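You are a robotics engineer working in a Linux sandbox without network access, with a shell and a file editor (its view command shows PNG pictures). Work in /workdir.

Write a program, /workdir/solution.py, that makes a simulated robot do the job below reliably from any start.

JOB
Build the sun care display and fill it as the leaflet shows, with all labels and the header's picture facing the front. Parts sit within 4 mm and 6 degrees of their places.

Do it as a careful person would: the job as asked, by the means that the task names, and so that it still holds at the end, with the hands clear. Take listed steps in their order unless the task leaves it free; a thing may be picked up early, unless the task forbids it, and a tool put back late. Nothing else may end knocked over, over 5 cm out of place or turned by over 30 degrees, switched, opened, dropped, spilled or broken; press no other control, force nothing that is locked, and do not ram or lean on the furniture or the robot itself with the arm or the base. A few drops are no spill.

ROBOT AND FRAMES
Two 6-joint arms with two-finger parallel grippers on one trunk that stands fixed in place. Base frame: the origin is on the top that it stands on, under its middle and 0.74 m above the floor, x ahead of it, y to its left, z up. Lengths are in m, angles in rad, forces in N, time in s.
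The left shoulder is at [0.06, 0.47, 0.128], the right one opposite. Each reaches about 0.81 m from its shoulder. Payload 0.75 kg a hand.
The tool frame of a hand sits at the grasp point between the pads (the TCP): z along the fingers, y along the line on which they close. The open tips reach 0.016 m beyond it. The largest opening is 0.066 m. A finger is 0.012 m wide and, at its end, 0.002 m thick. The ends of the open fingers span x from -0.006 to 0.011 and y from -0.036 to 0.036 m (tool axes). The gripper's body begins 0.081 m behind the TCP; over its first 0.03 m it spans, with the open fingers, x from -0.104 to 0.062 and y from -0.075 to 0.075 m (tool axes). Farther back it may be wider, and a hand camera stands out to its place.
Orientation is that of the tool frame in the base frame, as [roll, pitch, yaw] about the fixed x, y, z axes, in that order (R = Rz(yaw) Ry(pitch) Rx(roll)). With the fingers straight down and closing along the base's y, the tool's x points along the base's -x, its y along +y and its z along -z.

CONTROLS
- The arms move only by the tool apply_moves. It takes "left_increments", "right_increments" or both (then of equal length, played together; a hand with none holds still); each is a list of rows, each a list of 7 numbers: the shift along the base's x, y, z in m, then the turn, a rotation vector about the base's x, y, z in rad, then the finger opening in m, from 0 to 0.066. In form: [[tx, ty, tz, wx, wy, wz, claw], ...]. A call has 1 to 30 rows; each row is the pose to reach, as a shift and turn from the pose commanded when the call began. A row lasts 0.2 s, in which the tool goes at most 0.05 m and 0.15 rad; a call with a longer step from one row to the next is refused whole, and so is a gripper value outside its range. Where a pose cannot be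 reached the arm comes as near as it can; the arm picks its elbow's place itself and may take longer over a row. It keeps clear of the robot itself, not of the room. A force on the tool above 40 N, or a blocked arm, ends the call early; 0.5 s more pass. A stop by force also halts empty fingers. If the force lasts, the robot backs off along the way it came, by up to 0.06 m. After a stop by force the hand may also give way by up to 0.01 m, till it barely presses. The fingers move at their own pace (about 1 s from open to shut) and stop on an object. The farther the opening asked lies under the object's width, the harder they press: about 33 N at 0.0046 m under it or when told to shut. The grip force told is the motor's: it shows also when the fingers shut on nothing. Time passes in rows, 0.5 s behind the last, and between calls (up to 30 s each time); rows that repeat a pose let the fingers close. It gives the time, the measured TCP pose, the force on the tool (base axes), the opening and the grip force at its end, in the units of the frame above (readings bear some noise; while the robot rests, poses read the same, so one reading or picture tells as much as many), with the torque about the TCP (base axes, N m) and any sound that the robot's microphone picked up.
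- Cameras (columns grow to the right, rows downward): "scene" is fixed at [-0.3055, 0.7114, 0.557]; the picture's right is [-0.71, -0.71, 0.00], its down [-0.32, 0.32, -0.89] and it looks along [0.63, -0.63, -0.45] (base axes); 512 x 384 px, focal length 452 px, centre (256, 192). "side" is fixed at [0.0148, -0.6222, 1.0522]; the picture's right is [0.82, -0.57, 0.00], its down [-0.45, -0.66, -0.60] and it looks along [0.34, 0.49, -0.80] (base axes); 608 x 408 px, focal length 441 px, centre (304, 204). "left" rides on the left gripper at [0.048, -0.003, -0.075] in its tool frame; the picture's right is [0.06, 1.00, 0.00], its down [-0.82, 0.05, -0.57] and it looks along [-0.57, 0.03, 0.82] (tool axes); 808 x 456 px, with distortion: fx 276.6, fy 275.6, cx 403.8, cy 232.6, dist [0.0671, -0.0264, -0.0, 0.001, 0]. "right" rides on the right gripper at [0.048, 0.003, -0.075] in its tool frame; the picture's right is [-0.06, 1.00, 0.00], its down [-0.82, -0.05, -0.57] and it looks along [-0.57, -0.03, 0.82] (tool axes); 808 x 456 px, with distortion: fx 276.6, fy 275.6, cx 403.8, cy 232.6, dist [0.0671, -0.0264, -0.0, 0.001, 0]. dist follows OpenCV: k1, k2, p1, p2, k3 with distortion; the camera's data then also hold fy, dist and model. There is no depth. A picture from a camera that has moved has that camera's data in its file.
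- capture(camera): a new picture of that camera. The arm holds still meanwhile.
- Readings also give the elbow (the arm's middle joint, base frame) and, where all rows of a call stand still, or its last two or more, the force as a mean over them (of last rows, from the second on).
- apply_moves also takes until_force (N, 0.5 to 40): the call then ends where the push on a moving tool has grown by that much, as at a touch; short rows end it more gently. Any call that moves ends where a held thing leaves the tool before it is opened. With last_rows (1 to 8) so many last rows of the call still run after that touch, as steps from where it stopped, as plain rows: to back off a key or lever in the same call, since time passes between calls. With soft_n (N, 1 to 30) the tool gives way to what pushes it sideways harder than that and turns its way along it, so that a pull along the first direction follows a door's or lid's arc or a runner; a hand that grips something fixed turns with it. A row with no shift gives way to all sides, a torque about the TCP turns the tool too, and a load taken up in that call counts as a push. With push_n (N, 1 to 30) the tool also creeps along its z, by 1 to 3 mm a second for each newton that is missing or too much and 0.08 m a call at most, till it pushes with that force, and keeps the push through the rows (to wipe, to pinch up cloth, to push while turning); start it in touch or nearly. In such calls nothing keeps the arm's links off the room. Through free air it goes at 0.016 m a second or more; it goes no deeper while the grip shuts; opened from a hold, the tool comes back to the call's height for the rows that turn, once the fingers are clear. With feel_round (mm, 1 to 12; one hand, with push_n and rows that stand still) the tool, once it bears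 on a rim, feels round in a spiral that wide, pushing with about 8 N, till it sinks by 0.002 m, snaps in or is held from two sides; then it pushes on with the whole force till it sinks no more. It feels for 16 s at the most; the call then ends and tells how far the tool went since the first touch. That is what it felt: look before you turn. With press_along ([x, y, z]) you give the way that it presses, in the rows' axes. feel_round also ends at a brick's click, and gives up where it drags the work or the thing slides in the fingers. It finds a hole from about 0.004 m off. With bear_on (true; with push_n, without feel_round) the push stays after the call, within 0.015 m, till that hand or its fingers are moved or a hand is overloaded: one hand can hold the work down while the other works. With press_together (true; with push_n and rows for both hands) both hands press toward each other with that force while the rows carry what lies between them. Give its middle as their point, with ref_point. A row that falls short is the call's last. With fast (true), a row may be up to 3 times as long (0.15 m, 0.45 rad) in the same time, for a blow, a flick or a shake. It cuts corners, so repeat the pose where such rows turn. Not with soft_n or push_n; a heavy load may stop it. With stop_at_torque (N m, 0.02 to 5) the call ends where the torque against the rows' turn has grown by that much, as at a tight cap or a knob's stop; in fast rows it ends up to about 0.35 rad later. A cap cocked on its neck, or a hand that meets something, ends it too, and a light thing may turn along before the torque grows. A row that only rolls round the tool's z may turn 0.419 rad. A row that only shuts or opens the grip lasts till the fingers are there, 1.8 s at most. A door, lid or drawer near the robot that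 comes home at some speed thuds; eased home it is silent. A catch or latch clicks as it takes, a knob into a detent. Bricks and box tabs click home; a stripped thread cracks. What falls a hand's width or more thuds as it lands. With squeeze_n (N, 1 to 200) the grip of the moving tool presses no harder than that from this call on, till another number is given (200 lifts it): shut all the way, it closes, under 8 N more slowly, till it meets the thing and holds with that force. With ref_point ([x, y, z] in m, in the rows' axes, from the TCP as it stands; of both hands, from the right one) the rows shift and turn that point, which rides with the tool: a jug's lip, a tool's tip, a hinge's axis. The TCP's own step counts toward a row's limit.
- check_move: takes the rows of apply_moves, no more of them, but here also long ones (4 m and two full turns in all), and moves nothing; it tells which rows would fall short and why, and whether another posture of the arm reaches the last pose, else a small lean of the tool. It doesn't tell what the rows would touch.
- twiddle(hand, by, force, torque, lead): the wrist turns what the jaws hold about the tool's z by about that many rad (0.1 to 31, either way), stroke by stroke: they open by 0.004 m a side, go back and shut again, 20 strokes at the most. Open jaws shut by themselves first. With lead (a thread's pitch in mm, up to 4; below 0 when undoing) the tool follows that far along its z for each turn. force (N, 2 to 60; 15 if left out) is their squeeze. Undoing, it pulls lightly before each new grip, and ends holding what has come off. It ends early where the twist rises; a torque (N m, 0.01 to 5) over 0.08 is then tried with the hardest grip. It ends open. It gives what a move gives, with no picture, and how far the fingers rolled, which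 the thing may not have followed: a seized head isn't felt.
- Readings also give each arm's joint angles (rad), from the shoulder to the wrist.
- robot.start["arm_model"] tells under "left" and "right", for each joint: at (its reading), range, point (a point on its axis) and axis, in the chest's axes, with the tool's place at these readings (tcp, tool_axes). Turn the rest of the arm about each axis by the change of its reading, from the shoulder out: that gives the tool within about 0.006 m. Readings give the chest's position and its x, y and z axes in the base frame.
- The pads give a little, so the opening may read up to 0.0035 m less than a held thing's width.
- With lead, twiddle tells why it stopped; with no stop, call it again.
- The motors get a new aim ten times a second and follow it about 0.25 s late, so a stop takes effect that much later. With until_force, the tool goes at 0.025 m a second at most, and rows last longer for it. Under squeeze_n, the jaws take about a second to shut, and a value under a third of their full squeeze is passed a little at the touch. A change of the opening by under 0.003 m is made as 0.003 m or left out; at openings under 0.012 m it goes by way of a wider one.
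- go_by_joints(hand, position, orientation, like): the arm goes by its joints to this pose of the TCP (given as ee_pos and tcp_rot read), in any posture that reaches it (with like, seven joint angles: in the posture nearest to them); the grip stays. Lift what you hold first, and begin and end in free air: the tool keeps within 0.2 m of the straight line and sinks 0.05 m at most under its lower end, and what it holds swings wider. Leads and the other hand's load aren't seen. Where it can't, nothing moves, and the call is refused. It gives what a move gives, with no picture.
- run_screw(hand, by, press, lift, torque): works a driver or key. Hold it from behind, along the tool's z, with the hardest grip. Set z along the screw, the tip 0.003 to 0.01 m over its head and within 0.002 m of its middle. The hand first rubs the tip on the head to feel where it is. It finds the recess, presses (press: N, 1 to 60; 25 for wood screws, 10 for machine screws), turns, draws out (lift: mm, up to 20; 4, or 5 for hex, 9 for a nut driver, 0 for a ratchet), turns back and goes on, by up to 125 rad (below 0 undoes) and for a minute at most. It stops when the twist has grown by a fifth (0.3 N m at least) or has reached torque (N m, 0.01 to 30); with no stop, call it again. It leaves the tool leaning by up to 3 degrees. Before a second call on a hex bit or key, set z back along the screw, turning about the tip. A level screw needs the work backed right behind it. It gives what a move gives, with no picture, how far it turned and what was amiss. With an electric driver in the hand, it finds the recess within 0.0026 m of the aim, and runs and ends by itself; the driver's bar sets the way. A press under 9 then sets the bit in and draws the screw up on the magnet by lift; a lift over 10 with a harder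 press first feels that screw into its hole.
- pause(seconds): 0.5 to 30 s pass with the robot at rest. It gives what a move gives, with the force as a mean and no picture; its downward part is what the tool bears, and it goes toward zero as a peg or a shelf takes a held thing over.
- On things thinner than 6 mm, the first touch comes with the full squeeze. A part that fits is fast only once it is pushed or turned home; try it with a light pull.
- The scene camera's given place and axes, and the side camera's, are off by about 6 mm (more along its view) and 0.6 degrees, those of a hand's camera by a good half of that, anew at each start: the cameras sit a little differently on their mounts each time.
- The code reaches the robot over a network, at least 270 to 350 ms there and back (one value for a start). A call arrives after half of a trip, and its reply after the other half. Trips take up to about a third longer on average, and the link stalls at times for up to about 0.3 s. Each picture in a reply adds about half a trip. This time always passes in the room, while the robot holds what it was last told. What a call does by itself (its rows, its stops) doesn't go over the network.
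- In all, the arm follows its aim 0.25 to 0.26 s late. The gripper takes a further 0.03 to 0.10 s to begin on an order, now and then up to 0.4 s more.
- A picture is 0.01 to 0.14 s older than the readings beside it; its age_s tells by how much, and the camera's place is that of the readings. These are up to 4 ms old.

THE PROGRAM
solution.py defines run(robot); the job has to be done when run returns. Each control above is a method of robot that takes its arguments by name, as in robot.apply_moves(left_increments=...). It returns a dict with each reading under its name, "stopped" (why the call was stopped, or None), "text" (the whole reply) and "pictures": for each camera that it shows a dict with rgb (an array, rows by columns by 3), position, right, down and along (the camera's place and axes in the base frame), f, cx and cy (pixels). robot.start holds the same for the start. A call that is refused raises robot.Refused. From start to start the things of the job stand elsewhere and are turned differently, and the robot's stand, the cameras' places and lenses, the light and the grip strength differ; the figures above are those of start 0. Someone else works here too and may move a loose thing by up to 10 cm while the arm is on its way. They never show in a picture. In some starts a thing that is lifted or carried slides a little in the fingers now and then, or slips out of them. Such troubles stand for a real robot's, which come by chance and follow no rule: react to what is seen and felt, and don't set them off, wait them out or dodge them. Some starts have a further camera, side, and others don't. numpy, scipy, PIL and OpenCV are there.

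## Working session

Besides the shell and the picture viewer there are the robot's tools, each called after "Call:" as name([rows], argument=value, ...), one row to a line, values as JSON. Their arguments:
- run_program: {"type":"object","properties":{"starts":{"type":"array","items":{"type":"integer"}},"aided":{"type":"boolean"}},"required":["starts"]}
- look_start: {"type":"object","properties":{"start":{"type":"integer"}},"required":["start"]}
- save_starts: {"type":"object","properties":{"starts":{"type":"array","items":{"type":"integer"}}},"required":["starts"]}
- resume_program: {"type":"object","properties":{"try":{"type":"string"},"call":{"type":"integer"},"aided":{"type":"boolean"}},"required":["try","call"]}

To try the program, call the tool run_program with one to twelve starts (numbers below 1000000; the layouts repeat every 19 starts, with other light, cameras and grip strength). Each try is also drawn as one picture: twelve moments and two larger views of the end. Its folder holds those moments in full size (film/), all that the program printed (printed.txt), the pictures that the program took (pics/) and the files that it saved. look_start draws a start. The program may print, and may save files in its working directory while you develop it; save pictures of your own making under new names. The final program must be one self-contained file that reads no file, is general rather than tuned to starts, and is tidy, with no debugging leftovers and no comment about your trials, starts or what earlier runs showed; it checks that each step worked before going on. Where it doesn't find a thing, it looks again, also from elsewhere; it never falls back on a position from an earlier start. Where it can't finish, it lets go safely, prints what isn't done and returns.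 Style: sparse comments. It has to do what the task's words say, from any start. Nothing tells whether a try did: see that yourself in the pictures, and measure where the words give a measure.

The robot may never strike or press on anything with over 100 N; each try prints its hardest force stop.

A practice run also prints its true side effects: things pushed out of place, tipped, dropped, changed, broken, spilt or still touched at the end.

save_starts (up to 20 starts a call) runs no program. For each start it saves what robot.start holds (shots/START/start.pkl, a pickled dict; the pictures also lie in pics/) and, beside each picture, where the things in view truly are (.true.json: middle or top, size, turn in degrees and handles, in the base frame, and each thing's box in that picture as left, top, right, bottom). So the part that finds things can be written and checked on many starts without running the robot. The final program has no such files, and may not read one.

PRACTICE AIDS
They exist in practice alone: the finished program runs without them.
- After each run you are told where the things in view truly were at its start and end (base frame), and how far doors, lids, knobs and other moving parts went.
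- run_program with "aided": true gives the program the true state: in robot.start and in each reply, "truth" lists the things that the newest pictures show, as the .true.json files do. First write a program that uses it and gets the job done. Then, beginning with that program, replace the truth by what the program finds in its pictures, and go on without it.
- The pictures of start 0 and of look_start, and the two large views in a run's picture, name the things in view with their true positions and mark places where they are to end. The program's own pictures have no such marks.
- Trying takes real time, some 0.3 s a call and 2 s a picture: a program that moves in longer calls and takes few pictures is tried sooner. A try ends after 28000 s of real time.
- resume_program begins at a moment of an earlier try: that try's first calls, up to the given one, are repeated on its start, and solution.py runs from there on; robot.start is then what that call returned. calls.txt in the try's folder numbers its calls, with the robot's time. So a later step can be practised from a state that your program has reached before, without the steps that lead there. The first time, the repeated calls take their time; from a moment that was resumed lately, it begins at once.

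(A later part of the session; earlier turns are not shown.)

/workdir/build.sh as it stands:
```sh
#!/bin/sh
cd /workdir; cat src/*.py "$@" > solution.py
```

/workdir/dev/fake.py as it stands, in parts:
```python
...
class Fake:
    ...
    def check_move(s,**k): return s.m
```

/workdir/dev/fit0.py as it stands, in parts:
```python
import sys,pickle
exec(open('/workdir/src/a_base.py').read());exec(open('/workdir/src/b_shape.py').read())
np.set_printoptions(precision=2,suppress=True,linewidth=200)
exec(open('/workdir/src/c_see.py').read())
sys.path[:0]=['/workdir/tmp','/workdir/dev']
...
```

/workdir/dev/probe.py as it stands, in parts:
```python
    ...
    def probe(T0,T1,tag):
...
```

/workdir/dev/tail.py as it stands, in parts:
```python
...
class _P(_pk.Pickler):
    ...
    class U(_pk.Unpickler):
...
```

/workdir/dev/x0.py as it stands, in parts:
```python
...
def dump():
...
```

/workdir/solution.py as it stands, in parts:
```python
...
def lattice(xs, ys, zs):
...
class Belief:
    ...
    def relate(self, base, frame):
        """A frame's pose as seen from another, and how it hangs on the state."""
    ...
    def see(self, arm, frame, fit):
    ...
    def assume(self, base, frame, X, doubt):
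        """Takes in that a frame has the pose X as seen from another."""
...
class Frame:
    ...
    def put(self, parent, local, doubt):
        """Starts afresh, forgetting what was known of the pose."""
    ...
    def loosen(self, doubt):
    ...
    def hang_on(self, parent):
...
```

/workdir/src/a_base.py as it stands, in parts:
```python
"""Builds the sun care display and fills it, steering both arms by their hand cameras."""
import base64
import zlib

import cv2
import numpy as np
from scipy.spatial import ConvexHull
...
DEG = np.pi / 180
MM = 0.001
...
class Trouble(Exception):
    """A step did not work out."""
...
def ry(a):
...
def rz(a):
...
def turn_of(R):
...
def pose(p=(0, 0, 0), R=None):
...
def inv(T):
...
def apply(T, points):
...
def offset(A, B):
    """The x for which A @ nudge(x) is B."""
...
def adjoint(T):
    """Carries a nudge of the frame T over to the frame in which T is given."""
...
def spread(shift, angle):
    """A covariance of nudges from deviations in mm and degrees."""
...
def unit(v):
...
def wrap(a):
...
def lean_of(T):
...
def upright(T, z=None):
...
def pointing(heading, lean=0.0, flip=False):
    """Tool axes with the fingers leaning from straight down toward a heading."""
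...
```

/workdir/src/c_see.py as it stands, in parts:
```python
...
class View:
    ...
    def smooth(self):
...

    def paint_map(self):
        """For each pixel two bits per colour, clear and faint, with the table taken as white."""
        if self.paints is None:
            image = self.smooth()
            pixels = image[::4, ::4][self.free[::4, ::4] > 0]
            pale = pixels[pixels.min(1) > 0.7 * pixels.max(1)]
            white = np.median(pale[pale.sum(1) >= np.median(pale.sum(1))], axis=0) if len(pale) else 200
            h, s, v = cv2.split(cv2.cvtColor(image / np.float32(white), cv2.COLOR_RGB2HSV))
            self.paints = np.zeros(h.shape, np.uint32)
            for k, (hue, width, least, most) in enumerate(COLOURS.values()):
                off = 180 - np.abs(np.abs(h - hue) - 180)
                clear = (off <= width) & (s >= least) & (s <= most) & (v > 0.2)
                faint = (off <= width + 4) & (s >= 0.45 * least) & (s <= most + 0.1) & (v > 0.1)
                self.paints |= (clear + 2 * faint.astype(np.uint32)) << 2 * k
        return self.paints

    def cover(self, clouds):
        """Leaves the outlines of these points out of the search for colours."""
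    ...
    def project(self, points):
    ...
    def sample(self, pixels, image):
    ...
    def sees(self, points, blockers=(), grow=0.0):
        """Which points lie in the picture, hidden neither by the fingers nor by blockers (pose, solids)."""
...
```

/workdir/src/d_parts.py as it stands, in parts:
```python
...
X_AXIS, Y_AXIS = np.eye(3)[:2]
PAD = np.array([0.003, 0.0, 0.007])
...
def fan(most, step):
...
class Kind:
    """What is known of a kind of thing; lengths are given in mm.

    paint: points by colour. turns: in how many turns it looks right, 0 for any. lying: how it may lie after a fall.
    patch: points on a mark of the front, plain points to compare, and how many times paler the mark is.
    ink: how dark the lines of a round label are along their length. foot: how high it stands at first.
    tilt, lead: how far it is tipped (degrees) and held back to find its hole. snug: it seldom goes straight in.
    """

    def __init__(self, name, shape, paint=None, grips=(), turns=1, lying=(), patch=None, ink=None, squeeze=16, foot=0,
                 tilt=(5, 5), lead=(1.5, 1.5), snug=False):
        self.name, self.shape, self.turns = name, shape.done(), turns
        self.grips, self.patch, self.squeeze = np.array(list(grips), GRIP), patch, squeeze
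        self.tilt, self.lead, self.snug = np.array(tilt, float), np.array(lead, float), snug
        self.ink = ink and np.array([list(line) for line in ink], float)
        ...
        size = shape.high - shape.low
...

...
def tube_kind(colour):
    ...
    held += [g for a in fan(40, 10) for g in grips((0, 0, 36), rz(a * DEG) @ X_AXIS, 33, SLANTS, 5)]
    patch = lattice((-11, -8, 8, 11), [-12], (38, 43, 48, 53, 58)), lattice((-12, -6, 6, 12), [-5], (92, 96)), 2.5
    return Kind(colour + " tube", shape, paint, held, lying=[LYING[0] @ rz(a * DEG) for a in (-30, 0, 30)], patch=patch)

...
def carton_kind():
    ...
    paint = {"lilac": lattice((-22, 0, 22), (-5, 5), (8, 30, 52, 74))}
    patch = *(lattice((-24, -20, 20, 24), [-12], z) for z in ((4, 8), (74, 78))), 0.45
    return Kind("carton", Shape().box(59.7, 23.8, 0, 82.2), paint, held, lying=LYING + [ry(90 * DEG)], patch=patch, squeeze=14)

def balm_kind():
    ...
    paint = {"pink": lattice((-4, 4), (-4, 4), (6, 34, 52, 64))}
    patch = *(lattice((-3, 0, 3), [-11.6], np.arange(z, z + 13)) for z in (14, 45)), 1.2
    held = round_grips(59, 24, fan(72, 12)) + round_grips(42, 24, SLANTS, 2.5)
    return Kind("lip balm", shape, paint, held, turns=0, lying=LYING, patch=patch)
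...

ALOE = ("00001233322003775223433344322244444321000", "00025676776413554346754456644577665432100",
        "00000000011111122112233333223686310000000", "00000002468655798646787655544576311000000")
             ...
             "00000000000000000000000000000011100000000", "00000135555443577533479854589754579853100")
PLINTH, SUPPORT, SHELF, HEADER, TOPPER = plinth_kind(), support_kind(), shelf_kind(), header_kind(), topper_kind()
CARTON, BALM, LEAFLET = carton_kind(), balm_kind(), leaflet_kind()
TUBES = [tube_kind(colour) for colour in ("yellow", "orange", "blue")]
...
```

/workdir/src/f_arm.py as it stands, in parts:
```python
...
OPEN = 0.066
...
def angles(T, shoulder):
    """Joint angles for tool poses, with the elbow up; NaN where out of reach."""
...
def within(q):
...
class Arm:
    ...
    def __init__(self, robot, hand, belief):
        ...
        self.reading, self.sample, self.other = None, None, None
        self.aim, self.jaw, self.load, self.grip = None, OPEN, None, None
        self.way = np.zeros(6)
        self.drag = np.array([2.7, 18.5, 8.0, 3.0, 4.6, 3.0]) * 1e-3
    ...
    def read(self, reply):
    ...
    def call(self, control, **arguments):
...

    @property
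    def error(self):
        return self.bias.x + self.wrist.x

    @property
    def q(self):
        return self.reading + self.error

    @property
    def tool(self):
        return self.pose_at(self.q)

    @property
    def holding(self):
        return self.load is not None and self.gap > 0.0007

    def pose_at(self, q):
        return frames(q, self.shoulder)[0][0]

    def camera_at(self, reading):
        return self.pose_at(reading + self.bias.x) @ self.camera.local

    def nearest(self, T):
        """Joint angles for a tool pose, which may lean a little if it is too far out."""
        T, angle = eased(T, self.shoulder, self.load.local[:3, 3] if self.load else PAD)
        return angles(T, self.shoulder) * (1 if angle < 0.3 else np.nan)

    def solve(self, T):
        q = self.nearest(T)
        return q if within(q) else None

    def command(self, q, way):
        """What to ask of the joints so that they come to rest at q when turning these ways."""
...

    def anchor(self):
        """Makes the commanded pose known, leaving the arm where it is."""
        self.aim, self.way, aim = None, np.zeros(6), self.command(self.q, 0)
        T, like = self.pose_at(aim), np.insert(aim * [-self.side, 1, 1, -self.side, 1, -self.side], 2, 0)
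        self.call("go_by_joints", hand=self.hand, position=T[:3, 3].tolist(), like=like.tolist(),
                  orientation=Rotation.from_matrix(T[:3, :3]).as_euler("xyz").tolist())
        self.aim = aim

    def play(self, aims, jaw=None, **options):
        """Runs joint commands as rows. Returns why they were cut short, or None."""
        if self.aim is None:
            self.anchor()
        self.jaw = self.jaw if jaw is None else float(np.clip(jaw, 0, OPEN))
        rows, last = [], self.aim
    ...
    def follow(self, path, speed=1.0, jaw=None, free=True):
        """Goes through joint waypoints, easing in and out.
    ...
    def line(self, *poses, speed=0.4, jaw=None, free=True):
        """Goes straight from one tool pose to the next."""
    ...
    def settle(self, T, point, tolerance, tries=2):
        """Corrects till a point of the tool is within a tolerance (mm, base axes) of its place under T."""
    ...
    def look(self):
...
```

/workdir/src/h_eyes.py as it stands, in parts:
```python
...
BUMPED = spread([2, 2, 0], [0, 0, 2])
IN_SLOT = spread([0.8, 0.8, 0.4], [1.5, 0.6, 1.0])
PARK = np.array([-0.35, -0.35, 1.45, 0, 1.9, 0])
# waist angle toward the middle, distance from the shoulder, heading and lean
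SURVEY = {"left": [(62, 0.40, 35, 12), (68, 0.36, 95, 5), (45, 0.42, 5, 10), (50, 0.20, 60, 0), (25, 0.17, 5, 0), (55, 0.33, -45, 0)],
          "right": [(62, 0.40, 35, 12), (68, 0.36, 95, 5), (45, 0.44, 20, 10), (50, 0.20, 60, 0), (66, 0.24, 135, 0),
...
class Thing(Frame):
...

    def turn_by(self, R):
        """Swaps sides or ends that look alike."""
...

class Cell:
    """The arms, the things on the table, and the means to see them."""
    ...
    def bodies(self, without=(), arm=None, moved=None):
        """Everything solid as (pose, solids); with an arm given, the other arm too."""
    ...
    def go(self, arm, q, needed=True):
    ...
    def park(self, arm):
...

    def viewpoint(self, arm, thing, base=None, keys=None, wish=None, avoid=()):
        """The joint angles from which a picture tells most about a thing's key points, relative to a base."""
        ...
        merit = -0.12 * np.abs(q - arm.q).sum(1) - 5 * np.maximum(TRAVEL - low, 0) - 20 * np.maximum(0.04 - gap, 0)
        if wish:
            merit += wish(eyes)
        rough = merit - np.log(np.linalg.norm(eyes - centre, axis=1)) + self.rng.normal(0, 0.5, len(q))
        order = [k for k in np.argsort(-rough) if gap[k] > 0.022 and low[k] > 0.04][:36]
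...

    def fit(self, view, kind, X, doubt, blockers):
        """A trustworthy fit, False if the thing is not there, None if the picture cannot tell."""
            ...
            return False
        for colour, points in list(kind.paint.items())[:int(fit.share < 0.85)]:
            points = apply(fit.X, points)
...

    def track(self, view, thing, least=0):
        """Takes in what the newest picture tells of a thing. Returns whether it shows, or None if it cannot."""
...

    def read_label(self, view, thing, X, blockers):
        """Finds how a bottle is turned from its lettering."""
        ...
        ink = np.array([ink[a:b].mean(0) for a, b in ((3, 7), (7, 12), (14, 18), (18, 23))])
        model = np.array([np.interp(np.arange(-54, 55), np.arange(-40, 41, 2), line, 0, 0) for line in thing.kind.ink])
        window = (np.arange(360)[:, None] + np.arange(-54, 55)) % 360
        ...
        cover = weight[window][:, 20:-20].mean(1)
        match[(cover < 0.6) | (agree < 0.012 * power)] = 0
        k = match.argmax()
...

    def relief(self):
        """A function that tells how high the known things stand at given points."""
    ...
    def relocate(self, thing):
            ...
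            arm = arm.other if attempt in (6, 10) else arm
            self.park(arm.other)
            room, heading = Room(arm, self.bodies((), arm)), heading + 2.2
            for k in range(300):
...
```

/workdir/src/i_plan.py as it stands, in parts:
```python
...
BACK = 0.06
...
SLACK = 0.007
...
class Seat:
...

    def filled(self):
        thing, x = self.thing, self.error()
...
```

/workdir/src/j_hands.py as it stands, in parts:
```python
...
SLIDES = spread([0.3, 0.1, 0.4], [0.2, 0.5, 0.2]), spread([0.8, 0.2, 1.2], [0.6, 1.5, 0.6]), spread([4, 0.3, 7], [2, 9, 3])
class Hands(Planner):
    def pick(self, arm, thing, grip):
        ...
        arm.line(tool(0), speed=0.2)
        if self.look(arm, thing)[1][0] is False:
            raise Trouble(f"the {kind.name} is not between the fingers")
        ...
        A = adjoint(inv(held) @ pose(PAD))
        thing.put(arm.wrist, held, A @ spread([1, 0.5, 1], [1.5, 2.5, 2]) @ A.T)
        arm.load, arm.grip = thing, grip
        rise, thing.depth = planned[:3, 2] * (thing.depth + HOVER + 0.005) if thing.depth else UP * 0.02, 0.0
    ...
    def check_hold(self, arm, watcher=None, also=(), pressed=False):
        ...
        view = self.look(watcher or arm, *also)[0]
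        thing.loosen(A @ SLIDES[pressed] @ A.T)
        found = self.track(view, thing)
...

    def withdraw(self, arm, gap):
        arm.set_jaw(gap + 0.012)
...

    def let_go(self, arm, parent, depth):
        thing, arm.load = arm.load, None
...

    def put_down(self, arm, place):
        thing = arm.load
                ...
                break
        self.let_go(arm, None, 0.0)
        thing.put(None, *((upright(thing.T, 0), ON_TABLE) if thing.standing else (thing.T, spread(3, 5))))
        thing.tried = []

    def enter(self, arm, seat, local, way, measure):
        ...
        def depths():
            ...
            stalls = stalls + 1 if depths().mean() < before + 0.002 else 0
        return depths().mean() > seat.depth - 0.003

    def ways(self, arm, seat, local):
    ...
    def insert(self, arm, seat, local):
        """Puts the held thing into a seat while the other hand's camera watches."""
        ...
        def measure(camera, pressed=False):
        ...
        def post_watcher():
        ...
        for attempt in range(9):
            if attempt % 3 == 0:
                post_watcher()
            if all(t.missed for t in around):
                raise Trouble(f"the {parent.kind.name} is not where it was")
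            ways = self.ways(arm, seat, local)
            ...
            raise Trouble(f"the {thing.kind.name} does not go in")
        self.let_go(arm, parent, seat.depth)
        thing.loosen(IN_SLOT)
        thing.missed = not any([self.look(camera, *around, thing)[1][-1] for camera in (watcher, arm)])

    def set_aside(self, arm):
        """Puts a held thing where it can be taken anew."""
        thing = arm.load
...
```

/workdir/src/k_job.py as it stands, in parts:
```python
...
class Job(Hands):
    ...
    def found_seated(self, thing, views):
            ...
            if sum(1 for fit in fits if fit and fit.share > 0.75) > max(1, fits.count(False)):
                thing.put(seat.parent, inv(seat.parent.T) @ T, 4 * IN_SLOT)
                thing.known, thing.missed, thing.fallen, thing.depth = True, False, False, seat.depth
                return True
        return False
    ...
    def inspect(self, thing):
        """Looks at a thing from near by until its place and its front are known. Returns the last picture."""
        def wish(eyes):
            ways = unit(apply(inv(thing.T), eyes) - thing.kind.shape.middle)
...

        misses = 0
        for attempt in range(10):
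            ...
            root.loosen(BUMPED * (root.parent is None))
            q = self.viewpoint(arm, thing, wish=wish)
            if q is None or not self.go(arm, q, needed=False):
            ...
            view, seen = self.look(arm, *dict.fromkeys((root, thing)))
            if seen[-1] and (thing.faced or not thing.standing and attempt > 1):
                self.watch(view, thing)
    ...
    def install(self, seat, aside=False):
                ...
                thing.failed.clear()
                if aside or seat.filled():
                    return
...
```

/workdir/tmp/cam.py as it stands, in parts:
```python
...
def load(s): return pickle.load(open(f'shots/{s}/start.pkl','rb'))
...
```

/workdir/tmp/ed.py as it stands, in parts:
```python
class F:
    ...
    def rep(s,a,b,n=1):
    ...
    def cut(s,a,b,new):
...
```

```bash
cd /workdir && cat tmp/face.py; echo ------; cat tmp/label4.py; echo ------; cat dev/texset.py; echo -----; cat tmp/fall.py; echo ----; cat dev/probe.py; echo ---; cat tmp/body.py
```

```text
exec(open('/workdir/tmp/unwrap.py').read().split("if __name__")[0])
rows=[]
def on_tube(xs,zs):
    r=np.array([(16, 16, 0), (16, 16, 18), (16.2, 16.1, 19), (16.6, 15.7, 32), (17.9, 14.6, 46), (19.6, 12.1, 62),(21.8, 8.4, 80), (23.8, 4.2, 95), (25.1, 1, 105.7)])
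    p=lattice(xs,[0],zs);a,b=(np.interp(p[:,2],r[:,2],r[:,k]) for k in (0,1));p[:,1]=-b*np.sqrt(1-(p[:,0]/a)**2);return p
P={'tube':(on_tube((-10,-5,0,5,10),(43,47,51,55,59,63,67)),on_tube((-12,-6,0,6,12),(75,77,89,91))),
   'carton':(lattice((-12,-6,0,6,12),[-12],(12,15,18)),lattice((-24,-12,0,12,24),[-12],(30,41,52))),
   'balm':(lattice((-4,0,4),[-11.4],np.arange(22,28)),lattice((-4,0,4),[-11.4],(10,13,33,36,57,60)))}
for s in S:
    kind=KINDS[s['kind']]
    if not kind.patch or s['z']>.065: continue
    v=view_of(s);X=s['X'];bl=[(T,KINDS[k2].shape.solids) for T,k2 in s['bl']]
    img=v.smooth();px=img[::4,::4][v.free[::4,::4]>0];pale=px[px.min(1)>.7*px.max(1)];white=np.median(pale[pale.sum(1)>=np.median(pale.sum(1))],axis=0)
    for flip in (0,1) if kind in(CARTON,BALM) else (0,):
        Y=X@pose(kind.shape.middle,ry(np.pi*flip))@pose(-kind.shape.middle)
        eye = unit(inv(Y)[:3, 3] - kind.shape.middle);side = rz(np.arctan2(eye[0], -eye[1]) if kind.round else np.pi * (eye[1] > 0))
        patches = [apply(Y, points @ side.T * MM) for points in P[s['kind'].split()[-1]]]
        if min(v.sees(points, bl, MM).mean() for points in patches) < 0.9: continue
        mark, plain = (v.sample(v.project(points), img).reshape(-1, 3).mean(0)/white for points in patches)
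        sat=lambda c:1-c.min()/c.max()
        rows.append((s['kind'],'flip' if flip else 'front' if eye[1]<0 or kind.round else 'back',sat(mark)/sat(plain),-(eye@side)[1],sat(plain),s['run'],s['n']))
pickle.dump(rows,open('/workdir/tmp/face.pkl','wb'))
for k in ['yellow tube','orange tube','blue tube','carton','lip balm']:
  for fr in ('front','back','flip'):
    for lo,hi in((.3,.45),(.45,.6),(.6,1)):
        x=np.array([r[2] for r in rows if r[0]==k and r[1]==fr and lo<r[3]<=hi])
        if len(x): print(k,fr,lo,len(x),np.percentile(x,[0,5,50,95,100]))
------
exec(open('/workdir/dev/lib.py').read())
rows=pickle.load(open('/workdir/tmp/lab.pkl','rb'))
def prep(r):
    shown=r['shown'][6:31].all(0);weight = np.clip((r['facing'][18].astype(float) - 0.25) * 2.5, 0, 1) * shown
    grey = r['rgb'][6:31].astype(float)[..., :2].mean(2)
    ink = 1 - grey / (grey[[0, 1, -1]].mean(0) + 1)
    return np.array([ink[a:b].mean(0) for a, b in ((3, 7), (7, 12), (14, 18), (18, 23))]),weight
def read(ink,weight,tmpl):
    model = np.array([np.interp(np.arange(-54, 55), np.arange(-42, 43, 2), line, 0, 0) for line in tmpl])
    window = (np.arange(360)[:, None] + np.arange(-54, 55)) % 360
    w, seen = weight[window][:, None], ink[:, window].transpose(1, 0, 2)
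    seen, model = (v - (v * w).sum((1, 2), keepdims=True) / (4 * w.sum(2, keepdims=True) + 1e-9) for v in (seen, model[None]))
    power = (w * model ** 2).sum((1, 2));agree = (w * seen * model).sum((1, 2))
    match = agree / np.sqrt(power * (w * seen ** 2).sum((1, 2)) + 1e-9)
    cover = weight[window][:, 20:-20].mean(1)
    match[(cover < 0.15) | (agree < 0.012 * power)] = 0
    k = match.argmax();return wrap(k*DEG)/DEG,match[k],cover[k]
for k in ('green bottle','white bottle'):
    rs=[(r,*prep(r)) for r in rows if r['kind']==k];idx=np.arange(-42,43)%360
    good=[(r,i,w) for r,i,w in rs if w[idx].mean()>.3];shift=np.zeros(len(good),int)
    for it in range(3):
        W=np.array([np.roll(w*np.clip(r['facing'][18].astype(float),0,1)**2,-s)[idx]/np.linalg.norm(r['eye'])**2/sum(g[0]['run']==r['run'] for g in good)**.7 for (r,i,w),s in zip(good,shift)])
        I=np.array([np.roll(i,-s,1)[:,idx] for (r,i,w),s in zip(good,shift)])
        m=(I*W[:,None]).sum(0)/W.sum(0);m=m[:,::2]-np.percentile(m,8,axis=1)[:,None];t=np.clip(np.round(m/m.max()*9.3),0,9)
        shift=np.array([int(read(i,w,t)[0]) for r,i,w in good]);shift=np.clip(shift,-3,3)*(it<9);shift-=int(round(np.median(shift)))
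    print(k,m.max(),[''.join('%d'%v for v in l) for l in t])
    res=np.array([(*read(i,w,t),np.arctan2(r['eye'][0],-r['eye'][1])/DEG) for r,i,w in rs])
    for lo,hi in((.15,.25),(.25,.35),(.35,.5),(.5,.7),(.7,1.1)):
        for m0,m1 in((.6,.7),(.7,.8),(.8,1)):
            s=res[(res[:,2]>=lo)&(res[:,2]<hi)&(res[:,1]>=m0)&(res[:,1]<m1)]
            if len(s): print(f'  cover {lo} match {m0}: n{len(s)} wrong{(abs(s[:,0])>12).sum()}',np.percentile(s[abs(s[:,0])<=12,0],[0,25,50,75,100]) if (abs(s[:,0])<=12).any() else '')
------
"""texset.py RUNGLOB out : crops of well-fitted things with their true orientation"""
exec(open('/workdir/dev/lib.py').read())
NAME={'plinth':'display plinth','part holder':'slotted part','board holder':'slotted board','shelf':'display shelf','carton':'cooling','lip balm':'lip','support':'shelf support','topper':'sun topper','header':'header'}
def tname(k): return NAME.get(k,k.split()[0])
def tpose(k,t): 
    R=rz((t['yaw']+90*(k=='support'))*DEG);return pose(np.array(t['centre'])-R@KINDS[k].shape.middle,R)
out=[]
for d in sorted(glob.glob('/workdir/runs/'+sys.argv[1])):
    R=Rec(d);by={};job=last_ck(d)
    for f in R.fits:
        if f['ok'] and f['kind'].split()[-1] in ('tube','carton','balm','bottle','topper'): by.setdefault(f['n'],{})[f['kind']]=f
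    for n,fs in by.items():
        p=R.picture(n);truth=R.caps[n-R.first-1][2]['truth']
        m=R.before[n-R.first-1];h=R.caps[n-R.first-1][1]['camera'];arm=getattr(job,h)
        C=arm.camera_at(angles(pose(m[h+'_ee_pos'],Rotation.from_euler('xyz',m[h+'_tcp_rot']).as_matrix()),arm.shoulder))
        for k,f in fs.items():
            sh=KINDS[k].shape;T=C@f['X'];c=[t for t in truth if t['name'].startswith(tname(k))]
            if not c: continue
            t=min(c,key=lambda t:np.linalg.norm(apply(T,sh.middle)-t['centre']))
            if t['tilt']>2 or np.linalg.norm(apply(T,sh.middle)-t['centre'])>.04 or lean_of(T)>.2: continue
            dy=wrap(t['yaw']*DEG-yaw_of(T))
            X=f['X']@pose(R=rz(dy if KINDS[k].round else np.pi*(abs(dy)>np.pi/2)))
            W=X@inv(tpose(k,t));bl=[]
            for k2 in KINDS:
                for t2 in truth:
                    if t2 is not t and t2['name'].startswith(tname(k2)) and t2['tilt']<5 and k2 not in('leaflet','ball'): bl.append((W@tpose(k2,t2),k2))
            v=View(p,f['lens']);px=v.project(apply(X,sh.corners))
            out.append(dict(run=os.path.basename(d),n=n,kind=k,X=X,Xfit=f['X'],dy=dy,bl=bl,lens=f['lens'],mount=f['mount'],gap=f['gap'],file=R.files[n-R.first-1],meta={a:b for a,b in p.items() if a!='rgb'},z=t['centre'][2],C=C,yaw=t['yaw']))
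    print(d,len(out),flush=True)
pickle.dump(out,open(sys.argv[2],'wb'))
-----
exec(open('/workdir/dev/lib.py').read())
for run,call,idx,ns in (('019_start6',380,9,range(154,157)),('019_start6',380,9,range(159,162)),('019_start1',620,10,None),('019_start1',225,4,range(91,96))):
    R=Rec(run);job=job_at(R,call);t=job.seats[idx].thing
    if ns is None: ns=range(241,244)
    views=[view_at(R,job,n) for n in ns];t.known=False
    tr=[x for v in views for x in v.truth if x['name'].startswith(t.kind.name.split()[0].replace('topper','sun topper'))][-1];print(run,tr)
    t0=time.time();G=job.guesses(t.kind,views,np.array(tr['centre']));print(time.time()-t0)
    for v,T in G: print(round(v,2),(apply(T,t.kind.shape.middle)-tr['centre'])*1000,'axis',round(np.arctan2(T[1,2],T[0,2])/DEG),'lean',round(lean_of(T)/DEG),'roll',round(np.arcsin(T[2,0])/DEG))
    if idx==4: mont([draw(v,[(t.kind,G[0][1],(0,255,0))],np.array(tr['centre'])) for v in views],'/workdir/tmp/a.png',5,1)
----


import pickle
def run(robot):
    a=Arm(robot,'right');b=Arm(robot,'left')
    b.follow([[.6,-.3,1.5,0,1.9,0]])
    a.follow([[.2,-.3,1.5,0,1.9,0]])
    S=a.pose_at(a.aim);out=[]
    def probe(T0,T1,tag):
        q0=angles(T0,a.shoulder)
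        if not within(q0): return
        qs=[a.aim+(q0-a.aim)*k/4 for k in(1,2,3,4)]
        Ts=[a.pose_at(q) for q in qs]+[T1]
        try: t=robot.check_move(right_increments=[[*map(float,U[:3,3]-S[:3,3]),*map(float,turn_of(U@inv(S))),.066] for U in Ts])['text']
        except Exception as e: t='REF '+str(e)
        out.append((tag,T0,T1,t))
        if len(out)<4: print(t)
    for az in(0,-30,-60,-90):
        d=np.array([np.cos(az*DEG),np.sin(az*DEG),0])
        for z in(.02,.1,.2,.32):
            for hd,ln in((0,0),(90,0),(180,0),(-90,0),(az+180,30),(az+180,60),(az+90,30),(az+90,60),(az,25)):
                R=pointing(hd*DEG,ln*DEG)
                probe(pose(d*(.32 if az>-80 else .22)+[0,0,z],R),pose([0,0,z],R),('body',az,z,hd,ln))
    for az in(20,80):
        d=np.array([np.cos(az*DEG),np.sin(az*DEG),0]);o=a.shoulder*[1,1,0]
        for z in(.02,.1,.2,.32):
            for hd,ln in((0,0),(90,0),(180,0),(-90,0),(180,20),(180,45),(0,20)):
                R=pointing((hd+az)*DEG,ln*DEG)
                probe(pose(o+d*.28+[0,0,z],R),pose(o+d*.02+[0,0,z],R),('own',az,z,hd,ln))
    pickle.dump(out,open('probe.pkl','wb'))
---
exec(open('/workdir/dev/lib.py').read())
import re
for s in (1,3,4,6):
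    R=Rec(f'019_start{s}')
    sh={h:np.array(R.start['arm_model'][h]['point'][1])+R.start['chest position'] for h in SIDE}
    for k,(n,kw,m) in enumerate(R.rec):
        if isinstance(m,str): print(s,k+1,'REFUSED',kw,m); continue
        if "meet the robot" in m['text']:
            h='left' if 'left_increments' in kw else 'right'
            T=pose(m[h+'_ee_pos'],Rotation.from_euler('xyz',m[h+'_tcp_rot']).as_matrix());q=angles(T,sh[h])
            balls=hand_balls(m[h+'_finger_gap']);_,e,w=(v[0] for v in frames(q,sh[h]))
            p=apply(T,balls[:,:3])
            feet=np.min([f.distance(p-sh[h]*[1,1,0]) for f in FEET],0)-balls[:,3]
            fixed=np.min([f.distance(p) for f in FIXED],0)-balls[:,3]
            print(s,k+1,h,'q',q,'tcp',T[:3,3]*1000,'z',T[:3,2],'x',T[:3,0],'feet',round(feet.min()*1000),balls[feet.argmin(),:3]*1000,'fixed',round(fixed.min()*1000))
```

```bash
cd /workdir && cp -r src tmp/src_019 && cat > tmp/e1.py <<'EOF'
exec(open('/workdir/tmp/ed.py').read())
F('src/a_base.py').rep('import base64\nimport zlib\n\n','')
# ---- colours
f=F('src/c_see.py')
f.rep('''    def paint_map(self):
        """For each pixel two bits per colour, clear and faint, with the table taken as white."""
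        if self.paints is None:
            image = self.smooth()
            pixels = image[::4, ::4][self.free[::4, ::4] > 0]
            pale = pixels[pixels.min(1) > 0.7 * pixels.max(1)]
            white = np.median(pale[pale.sum(1) >= np.median(pale.sum(1))], axis=0) if len(pale) else 200
            h, s, v = cv2.split(cv2.cvtColor(image / np.float32(white), cv2.COLOR_RGB2HSV))
''','''    def balanced(self):
        """The picture with the table taken as white."""
        image = self.smooth()
        pixels = image[::4, ::4][self.free[::4, ::4] > 0]
        pale = pixels[pixels.min(1) > 0.7 * pixels.max(1)]
        return image / np.float32(np.median(pale[pale.sum(1) >= np.median(pale.sum(1))], axis=0) + 0.1 if len(pale) else 200)

    def paint_map(self):
        """For each pixel two bits per colour, clear and faint."""
        if self.paints is None:
            h, s, v = cv2.split(cv2.cvtColor(self.balanced(), cv2.COLOR_RGB2HSV))
''')
# ---- parts
f=F('src/d_parts.py')
f.rep('''    patch: points on a mark of the front, plain points to compare, and how many times paler the mark is.
''','''    patch: points on a mark, plain points, and the ranges of their ratio in saturation on the front and the back.
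''')
f.rep('''    patch = lattice((-11, -8, 8, 11), [-12], (38, 43, 48, 53, 58)), lattice((-12, -6, 6, 12), [-5], (92, 96)), 2.5
''','''    patch = lattice(fan(10, 5), [0], range(43, 68, 4)), lattice(fan(12, 6), [0], (75, 77, 89, 91)), (0, 0.5), (0.72, 1.3)
    for points in patch[:2]:
        a, b = (np.interp(points[:, 2], np.array(rings)[:, 2], np.array(rings)[:, k]) for k in (0, 1))
        points[:, 1] = -b * np.sqrt(1 - (points[:, 0] / a) ** 2)
''')
f.rep('''    patch = *(lattice((-24, -20, 20, 24), [-12], z) for z in ((4, 8), (74, 78))), 0.45
''','''    patch = lattice(fan(12, 6), [-12], (12, 15, 18)), lattice(fan(24, 12), [-12], (30, 41, 52)), (1.28, 4), (0, 0.6)
''')
f.rep('''    patch = *(lattice((-3, 0, 3), [-11.6], np.arange(z, z + 13)) for z in (14, 45)), 1.2
''','''    patch = *(lattice((-4, 0, 4), [-11.4], z) for z in (range(22, 28), (10, 13, 33, 36, 57, 60))), (0, 0.8), (0, 0)
''')
f.cut('ALOE = (','PLINTH, SUPPORT','''ALOE = ("0000023333431147621234333331113433443100000", "0000256545664246522565333564246755554210000",
        "0000000001343223431134433432149841111110000", "0000000014775347973478655553248831111000000")
AFTER_SUN = ("0012333221014677544664100133223320013332210", "0245555665323553003663113676445542137730000",
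             "0001111111111000000000011100111122110011111", "0001246666666434775213798435996434897310000")
''')
# ---- arm
f=F('src/f_arm.py')
f.rep('''        self.aim, self.jaw, self.load, self.grip = None, OPEN, None, None
''','''        self.aim, self.anchored, self.jaw, self.load, self.grip = None, False, OPEN, None, None
''')
f.cut('    def anchor(self):','    def play(','''    def anchor(self):
        """Makes the commanded pose known, leaving the arm where it is. Where that is refused, a guess has to do."""
        if self.anchored:
            return
        self.way, self.aim = np.zeros(6), self.command(self.q, 0)
        T, like = self.pose_at(self.aim), np.insert(self.aim * [-self.side, 1, 1, -self.side, 1, -self.side], 2, 0)
        with suppress(Trouble):
            self.call("go_by_joints", hand=self.hand, position=T[:3, 3].tolist(), like=like.tolist(),
                      orientation=Rotation.from_matrix(T[:3, :3]).as_euler("xyz").tolist())
            self.anchored = True

''')
f.rep('''        if self.aim is None:
            self.anchor()
        self.jaw =''','''        self.jaw =''')
f.rep('''        if self.aim is None:
            self.anchor()
''','''        self.anchor()
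''',2)
f.rep('''                self.anchor()
                return reply["stopped"]''','''                self.anchored = False
                self.anchor()
                return reply["stopped"]''')
F('src/a_base.py').rep('import cv2\n','from contextlib import suppress\n\nimport cv2\n')
# ---- eyes
f=F('src/h_eyes.py')
f.rep('''IN_SLOT = spread([0.8, 0.8, 0.4], [1.5, 0.6, 1.0])
''','''IN_SLOT = spread([0.8, 0.8, 0.4], [1.5, 0.6, 1.0])
SWAY = spread(0, [0.6, 0, 0])
SPIN = spread(0, [0, 0, 1.5])
''')
f.cut('    def turn_by(self, R):','class Cell:','''    @property
    def held(self):
        return isinstance(self.parent, JointErrors)

    @property
    def oriented(self):
        return self.faced and (self.kind.ink is None or self.belief.doubt(self.parent, self)[5, 5] < (2 * DEG) ** 2)

    def swap(self, R):
        return pose(self.kind.shape.middle, R) @ pose(-self.kind.shape.middle)

    def turn_by(self, R):
        """Swaps sides or ends that look alike."""
        A = adjoint(inv(self.swap(R)))
        self.put(self.parent, self.local @ self.swap(R), A @ self.belief.doubt(self.parent, self) @ A.T)

    def wish(self, eyes):
        """How good places are for reading which way the thing faces."""
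        kind, back = self.kind, inv(self.T)
        ways = unit(apply(back, eyes) - kind.shape.middle)
        if self.faced:
            return 4 * np.minimum(-ways[:, 1], 0.7) * (kind.ink is not None)
        if not kind.round:
            return 4 * np.minimum(np.abs(ways[:, 1]), 0.75)
        fresh = np.minimum(1, 1.3 - ways[:, 1])
        for eye in self.tried:
            fresh = np.minimum(fresh, (1 - unit(ways[:, :2]) @ unit(apply(back, eye)[:2])) / 1.3)
        return 5 * fresh + 3 * np.minimum(np.hypot(*ways[:, :2].T), 0.8)


''')
f.rep("keys=None, wish=None, avoid=()):","keys=None, avoid=()):")
f.rep('''        if wish:
            merit += wish(eyes)
''','''        merit += thing.wish(eyes)
''')
f.rep("def fit(self, view, kind, X, doubt, blockers):","def fit(self, view, kind, X, doubt, blockers, beyond_doubt=0.85):")
f.rep("[:int(fit.share < 0.85)]","[:int(fit.share < beyond_doubt)]")
f.cut('    def track(self','    def read_label','''    def track(self, view, thing, worst=None):
        """Takes in what the newest picture tells of a thing. Returns whether it shows, or None if it cannot.

        If it fits badly, it is also looked for as far off as it may be at worst.
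        """
        camera = view.arm.camera
        if thing.depth:
            thing.loosen(SWAY * (thing.kind is HEADER))
            worst = 4 * IN_SLOT
        X, doubt = self.belief.relate(camera, thing)[0], 2 * self.belief.doubt(camera, thing) + spread(0.3, 0.15)
        blockers = self.blockers(camera.T, self.bodies([thing], view.arm))
        fit = self.fit(view, thing.kind, X, doubt, blockers, 0.68)
        if fit is None:
            return None
        if worst is not None and (not fit or fit.share < 0.7):
            other = self.fit(view, thing.kind, X, doubt + 2 * worst, blockers, 0.75)
            if other and other.count >= 45 and (not fit or other.merit > fit.merit + 0.1):
                thing.loosen(worst)
                fit = other
        thing.missed = not fit
        if fit:
            self.belief.see(view.arm, thing, fit)
            if thing.kind.ink is not None:
                self.read_label(view, thing, fit.X, blockers)
            elif not thing.faced and not thing.held:
                self.read_patch(view, thing, fit.X, blockers)
        return bool(fit)

    def read_patch(self, view, thing, X, blockers):
        """Tells a thing's front from its back, and after a fall its top from its foot."""
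        kind, image, found = thing.kind, view.balanced(), []
        for end in [ry(0), ry(np.pi)][:1 + (thing.fallen and kind in (CARTON, BALM))]:
            eye = unit(inv(X @ thing.swap(end))[:3, 3] - kind.shape.middle)
            side = rz(np.arctan2(eye[0], -eye[1]) if kind.round else np.pi * (eye[1] > 0))
            patches = [apply(X @ thing.swap(end @ side), points * MM) for points in kind.patch[:2]]
            if (eye @ side)[1] < -0.5 and min(view.sees(points, blockers, MM).mean() for points in patches) > 0.9:
                colours = [view.sample(view.project(points), image).mean(0) + 1e-3 for points in patches]
                mark, plain = (1.001 - colour.min() / colour.max() for colour in colours)
                found += [end @ side @ rz(np.pi * k) for k, (a, b) in enumerate(kind.patch[2:]) if a < mark / plain < b]
        if len(found) == 1:
            thing.turn_by(found[0])
            thing.faced, thing.fallen = True, False

''')
f.rep("np.arange(-40, 41, 2)","np.arange(-42, 43, 2)")
f.cut("        match[(cover < 0.6)","    def relief","""        match[(cover < 0.15) | (agree < 0.012 * power)] = 0
        k = match.argmax()
        thing.tried.append(apply(thing.T, eye))
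        turned = wrap(k * DEG)
        news = not thing.faced or abs(turned) > 20 * DEG
        if match[k] > 0.72 + 0.03 * news and cover[k] > 0.28 + 0.07 * news and not (news and thing.held):
            if news:
                thing.turn_by(rz(turned))
                thing.loosen(spread(0, [0, 0, 20]))
            self.belief.assume(view.arm.camera, thing, X @ pose(R=rz(turned)), spread(50, [50, 50, 1 / cover[k]]))
            thing.faced = True

""")
# ---- seats
f=F('src/i_plan.py')
f.rep('''    def filled(self):''','''    def receive(self):
        """Notes that the thing is in. If it fits either way round, its frame takes the seat's way."""
        thing = self.thing
        thing.hang_on(self.parent)
        thing.depth = self.depth
        if thing.kind.turns == 2 and thing.local[:3, 0] @ self.local[:3, 0] < 0:
            thing.turn_by(rz(np.pi))

    def filled(self):''')
# ---- hands
f=F('src/j_hands.py')
f.cut("        self.park(arm.other)\n        self.go(arm, arm.solve(tool(BACK)))","        if self.look(arm, thing)[1][0] is False:",'''        def confirm():
            root.loosen(BUMPED * (root.parent is None))
            seen = self.look(arm, *dict.fromkeys((root, thing)))[1]
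            moved = offset(planned, thing.T)
            turned = np.linalg.norm(moved[3:5] if kind.round else moved[3:])
            if seen[-1] is False or np.linalg.norm(moved[:3]) > 0.008 or turned > 10 * DEG:
                raise Trouble(f"the {kind.name} is not where it was")

        self.park(arm.other)
        self.go(arm, arm.solve(tool(BACK)))
        confirm()
        arm.line(tool(0.03), jaw=width + 2 * SLACK + 0.01 * (kind is HEADER))
        confirm()
        arm.settle(tool(0.03), PAD, (1.8, 1.8, 3))
        arm.line(tool(0), speed=0.15)
''')
f.rep('''A @ spread([1, 0.5, 1], [1.5, 2.5, 2]) @ A.T)
''','''A @ spread([1, 0.5, 1], [1.5, 2.5, 2]) @ A.T + 12 * SPIN * kind.round)
''')
f.cut("        thing.loosen(A @ SLIDES[pressed] @ A.T)","    def withdraw",'''        thing.loosen(A @ SLIDES[pressed] @ A.T + SPIN * thing.kind.round)
        return self.track(view, thing, A @ SLIDES[2] @ A.T)

''')
f.cut("    def let_go(","    def put_down",'''    def let_go(self, arm, seat=None):
        thing, arm.load = arm.load, None
        seat.receive() if seat else thing.hang_on(None)
        thing.tried = []
        self.withdraw(arm, arm.gap)

''')
f.rep("        self.let_go(arm, None, 0.0)\n","        self.let_go(arm)\n").rep("spread(3, 5))))\n        thing.tried = []\n","spread(3, 5))))\n")
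f.rep('''        return depths().mean() > seat.depth - 0.003
''','''        beside = np.hypot(*offset(seat.parent.T @ local, thing.T)[:2])
        return depths().mean() > seat.depth - 0.003 and beside < 0.0035 and not seat.parent.missed
''')
f.rep('''            if attempt % 3 == 0:
                post_watcher()
            if all(t.missed for t in around):
''','''            if attempt % 3 == 0 or parent.missed:
                post_watcher()
            if parent.missed:
''')
f.rep('''        self.let_go(arm, parent, seat.depth)
        thing.loosen(IN_SLOT)
''','''        # The header has play in its slot, so it is stood upright before the topper is let go.
        for _ in range(3):
            if parent is self.header and lean_of(parent.T) > 0.35 * DEG:
                arm.line(upright(parent.T) @ inv(parent.T) @ arm.tool, speed=0.08)
                measure(watcher, True)
        self.let_go(arm, seat)
        thing.loosen(IN_SLOT)
''')
# ---- job
f=F('src/k_job.py')
f.rep('''                thing.put(seat.parent, inv(seat.parent.T) @ T, 4 * IN_SLOT)
                thing.known, thing.missed, thing.fallen, thing.depth = True, False, False, seat.depth
''','''                thing.put(seat.parent, inv(seat.parent.T) @ T, 4 * IN_SLOT + 100 * SPIN * thing.kind.round)
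                seat.receive()
                thing.known, thing.missed, thing.fallen = True, False, False
''')
f.cut("        def wish(eyes):","        misses = 0","")
f.rep("self.viewpoint(arm, thing, wish=wish)","self.viewpoint(arm, thing)")
f.rep("if seen[-1] and (thing.faced or not thing.standing and attempt > 1):","if seen[-1] and (thing.oriented or attempt > 1 and (thing.faced or not thing.standing)):")
f.rep("if aside or seat.filled():","if aside or seat.filled() and thing.oriented:")
f.rep('''            thing.loosen(IN_SLOT)
        while unseen:
            view = self.inspect(unseen.pop())
            unseen = [thing for thing in unseen if not self.track(view, thing)]
''','''            thing.loosen(IN_SLOT + 3 * SPIN * thing.kind.round)
            thing.faced = thing.kind not in (CARTON, *TUBES)
        while unseen:
            view = self.inspect(unseen.pop())
            unseen = [thing for thing in unseen if not (self.track(view, thing) and thing.oriented)]
''')
EOF
python3 tmp/e1.py && ./build.sh dev/tail.py && python3 -c "import ast;ast.parse(open('solution.py').read())" && grep -n "aim is None\|least=" src/*.py; python3 - <<'EOF'
import pickle,glob
for f in glob.glob('/workdir/runs/*/probe.pkl'):
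    o=pickle.load(open(f,'rb'));print(f,len(o))
    for x in o[:2]+o[-3:]: print(x[-1][:600])
EOF
```

```text
/workdir/runs/008_start13/probe.pkl 146
right hand would fall short: row 5 (row 5: the arm would meet the robot's body; short by 0.174 m and 0.0 rad; no clear posture reaches the last pose from here)
right hand would fall short: row 5 (row 5: the arm would meet the robot's body; short by 0.174 m and 0.0 rad; no clear posture reaches the last pose from here)
right hand would fall short: row 4, 5 (row 4: the arm would meet the robot's body; short by 0.016 m and 0.14 rad; no clear posture reaches the last pose from here; it does with the tool turned by [0.157, -0.209, 0.0] rad about the base axes)
right hand would fall short: row 4, 5 (row 4: the arm would meet the robot's body; short by 0.017 m and 0.017 rad; no clear posture reaches the last pose from here; it does with the tool turned by [0.157, -0.209, 0.0] rad about the base axes)
right hand would fall short: row 4, 5 (row 4: the arm would meet the robot's body; short by 0.015 m and 0.052 rad; no clear posture reaches the last pose from here; it does with the tool turned by [-0.035, -0.244, -0.087] rad about the base axes)
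```

```bash
cd /workdir && cat > dev/probe2.py <<'EOF'


import pickle
def run(robot):
    job=Job(robot);a,b=job.right,job.left
    b.follow([[.6,-.3,1.5,0,1.9,0]])
    a.follow([[.2,-.3,1.5,0,1.9,0]])
    S=a.pose_at(a.aim);out=[];rng=np.random.default_rng(0);o=a.shoulder*[1,1,0]
    while len(out)<500:
        az=rng.uniform(-55,70)*DEG;d=rz(az)@X_AXIS;z=rng.uniform(.01,.16)
        R=pointing(rng.uniform(-np.pi,np.pi),70*DEG*rng.random()**1.3,rng.random()<.5)@rz(rng.uniform(-1,1)*(rng.random()<.5))
        rs=np.arange(.36,.04,-.005);Ts=np.array([pose(o+d*r+[0,0,z],R) for r in rs]);q=angles(Ts,a.shoulder);ok=within(q)
        if ok.sum()<12: continue
        i=np.argmax(ok);j=i
        while j+1<len(ok) and ok[j+1] and np.abs(q[j+1]-q[j]).max()<.2: j+=1
        if rs[j]>.24 or j-i<10: continue
        i=max(i,j-36)
        gap=float(rng.choice([.066,.02]))
        path=[a.pose_at(a.aim+(q[i]-a.aim)*k/4) for k in(1,2,3,4)]+[Ts[j]]
        try: t=robot.check_move(right_increments=[[*map(float,U[:3,3]-S[:3,3]),*map(float,turn_of(U@inv(S))),gap] for U in path])['text']
        except Exception as e: t='REF '+str(e)
        out.append((Ts[i],Ts[j],gap,t))
    pickle.dump((a.shoulder,out),open('probe.pkl','wb'))
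EOF
./build.sh dev/probe2.py
```

```text
(no output)
```

Call:
run_program(starts=[13], aided=true)

```text
start 13: the program ran to its end; ended at 218 s after 504 calls; force stops 0; side effects: none; picture: runs/020_start13/film.png
truly, at the start (base frame, m): shelf support middle [0.354, 0.434, 0.044], turned -107.0 degrees; shelf support middle [0.337, 0.377, 0.044], turned -107.0 degrees; display shelf middle [0.083, -0.192, 0.007], turned 85.0 degrees; header board middle [0.52, 0.178, 0.108], turned -62.0 degrees; sun topper middle [0.309, 0.286, 0.04], turned -107.0 degrees; yellow tester tube middle [0.45, -0.38, 0.056], turned -107.0 degrees; orange tester tube middle [0.285, -0.304, 0.056], turned 119.0 degrees; blue tester tube middle [0.358, -0.22, 0.056], turned 58.0 degrees; green tester bottle middle [0.444, -0.026, 0.044], turned 103.0 degrees; white tester bottle middle [0.371, -0.376, 0.044], turned 0.0 degrees; cooling mask carton middle [0.252, -0.423, 0.041], turned 128.0 degrees; lip balm stick middle [0.404, -0.438, 0.035], turned -2.0 degrees; lip balm stick middle [0.278, -0.226, 0.035], turned 106.0 degrees; display plinth middle [0.285, 0.03, 0.013], turned -90.0 degrees; slotted board holder middle [0.523, 0.179, 0.011], turned -62.0 degrees; slotted part holder middle [0.328, 0.348, 0.011], turned -107.0 degrees
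truly, at the end (base frame, m): shelf support middle [0.354, 0.434, 0.044], turned -107.0 degrees; shelf support middle [0.337, 0.377, 0.044], turned -107.0 degrees; display shelf middle [0.083, -0.192, 0.007], turned 85.0 degrees; header board middle [0.52, 0.178, 0.108], turned -62.0 degrees; sun topper middle [0.309, 0.286, 0.04], turned -107.0 degrees; yellow tester tube middle [0.45, -0.38, 0.056], turned -107.0 degrees; orange tester tube middle [0.285, -0.304, 0.056], turned 119.0 degrees; blue tester tube middle [0.358, -0.22, 0.056], turned 58.0 degrees; green tester bottle middle [0.444, -0.026, 0.044], turned 103.0 degrees; white tester bottle middle [0.371, -0.376, 0.044], turned 0.0 degrees; cooling mask carton middle [0.252, -0.423, 0.041], turned 128.0 degrees; lip balm stick middle [0.404, -0.438, 0.035], turned -2.0 degrees; lip balm stick middle [0.278, -0.226, 0.035], turned 106.0 degrees; leaflet middle [0.605, -0.307, 0.133], turned -89.0 degrees; slotted part holder middle [0.328, 0.348, 0.011], turned -107.0 degrees; pink rugby ball middle [0.579, 0.493, 0.056], turned 93.0 degrees
```

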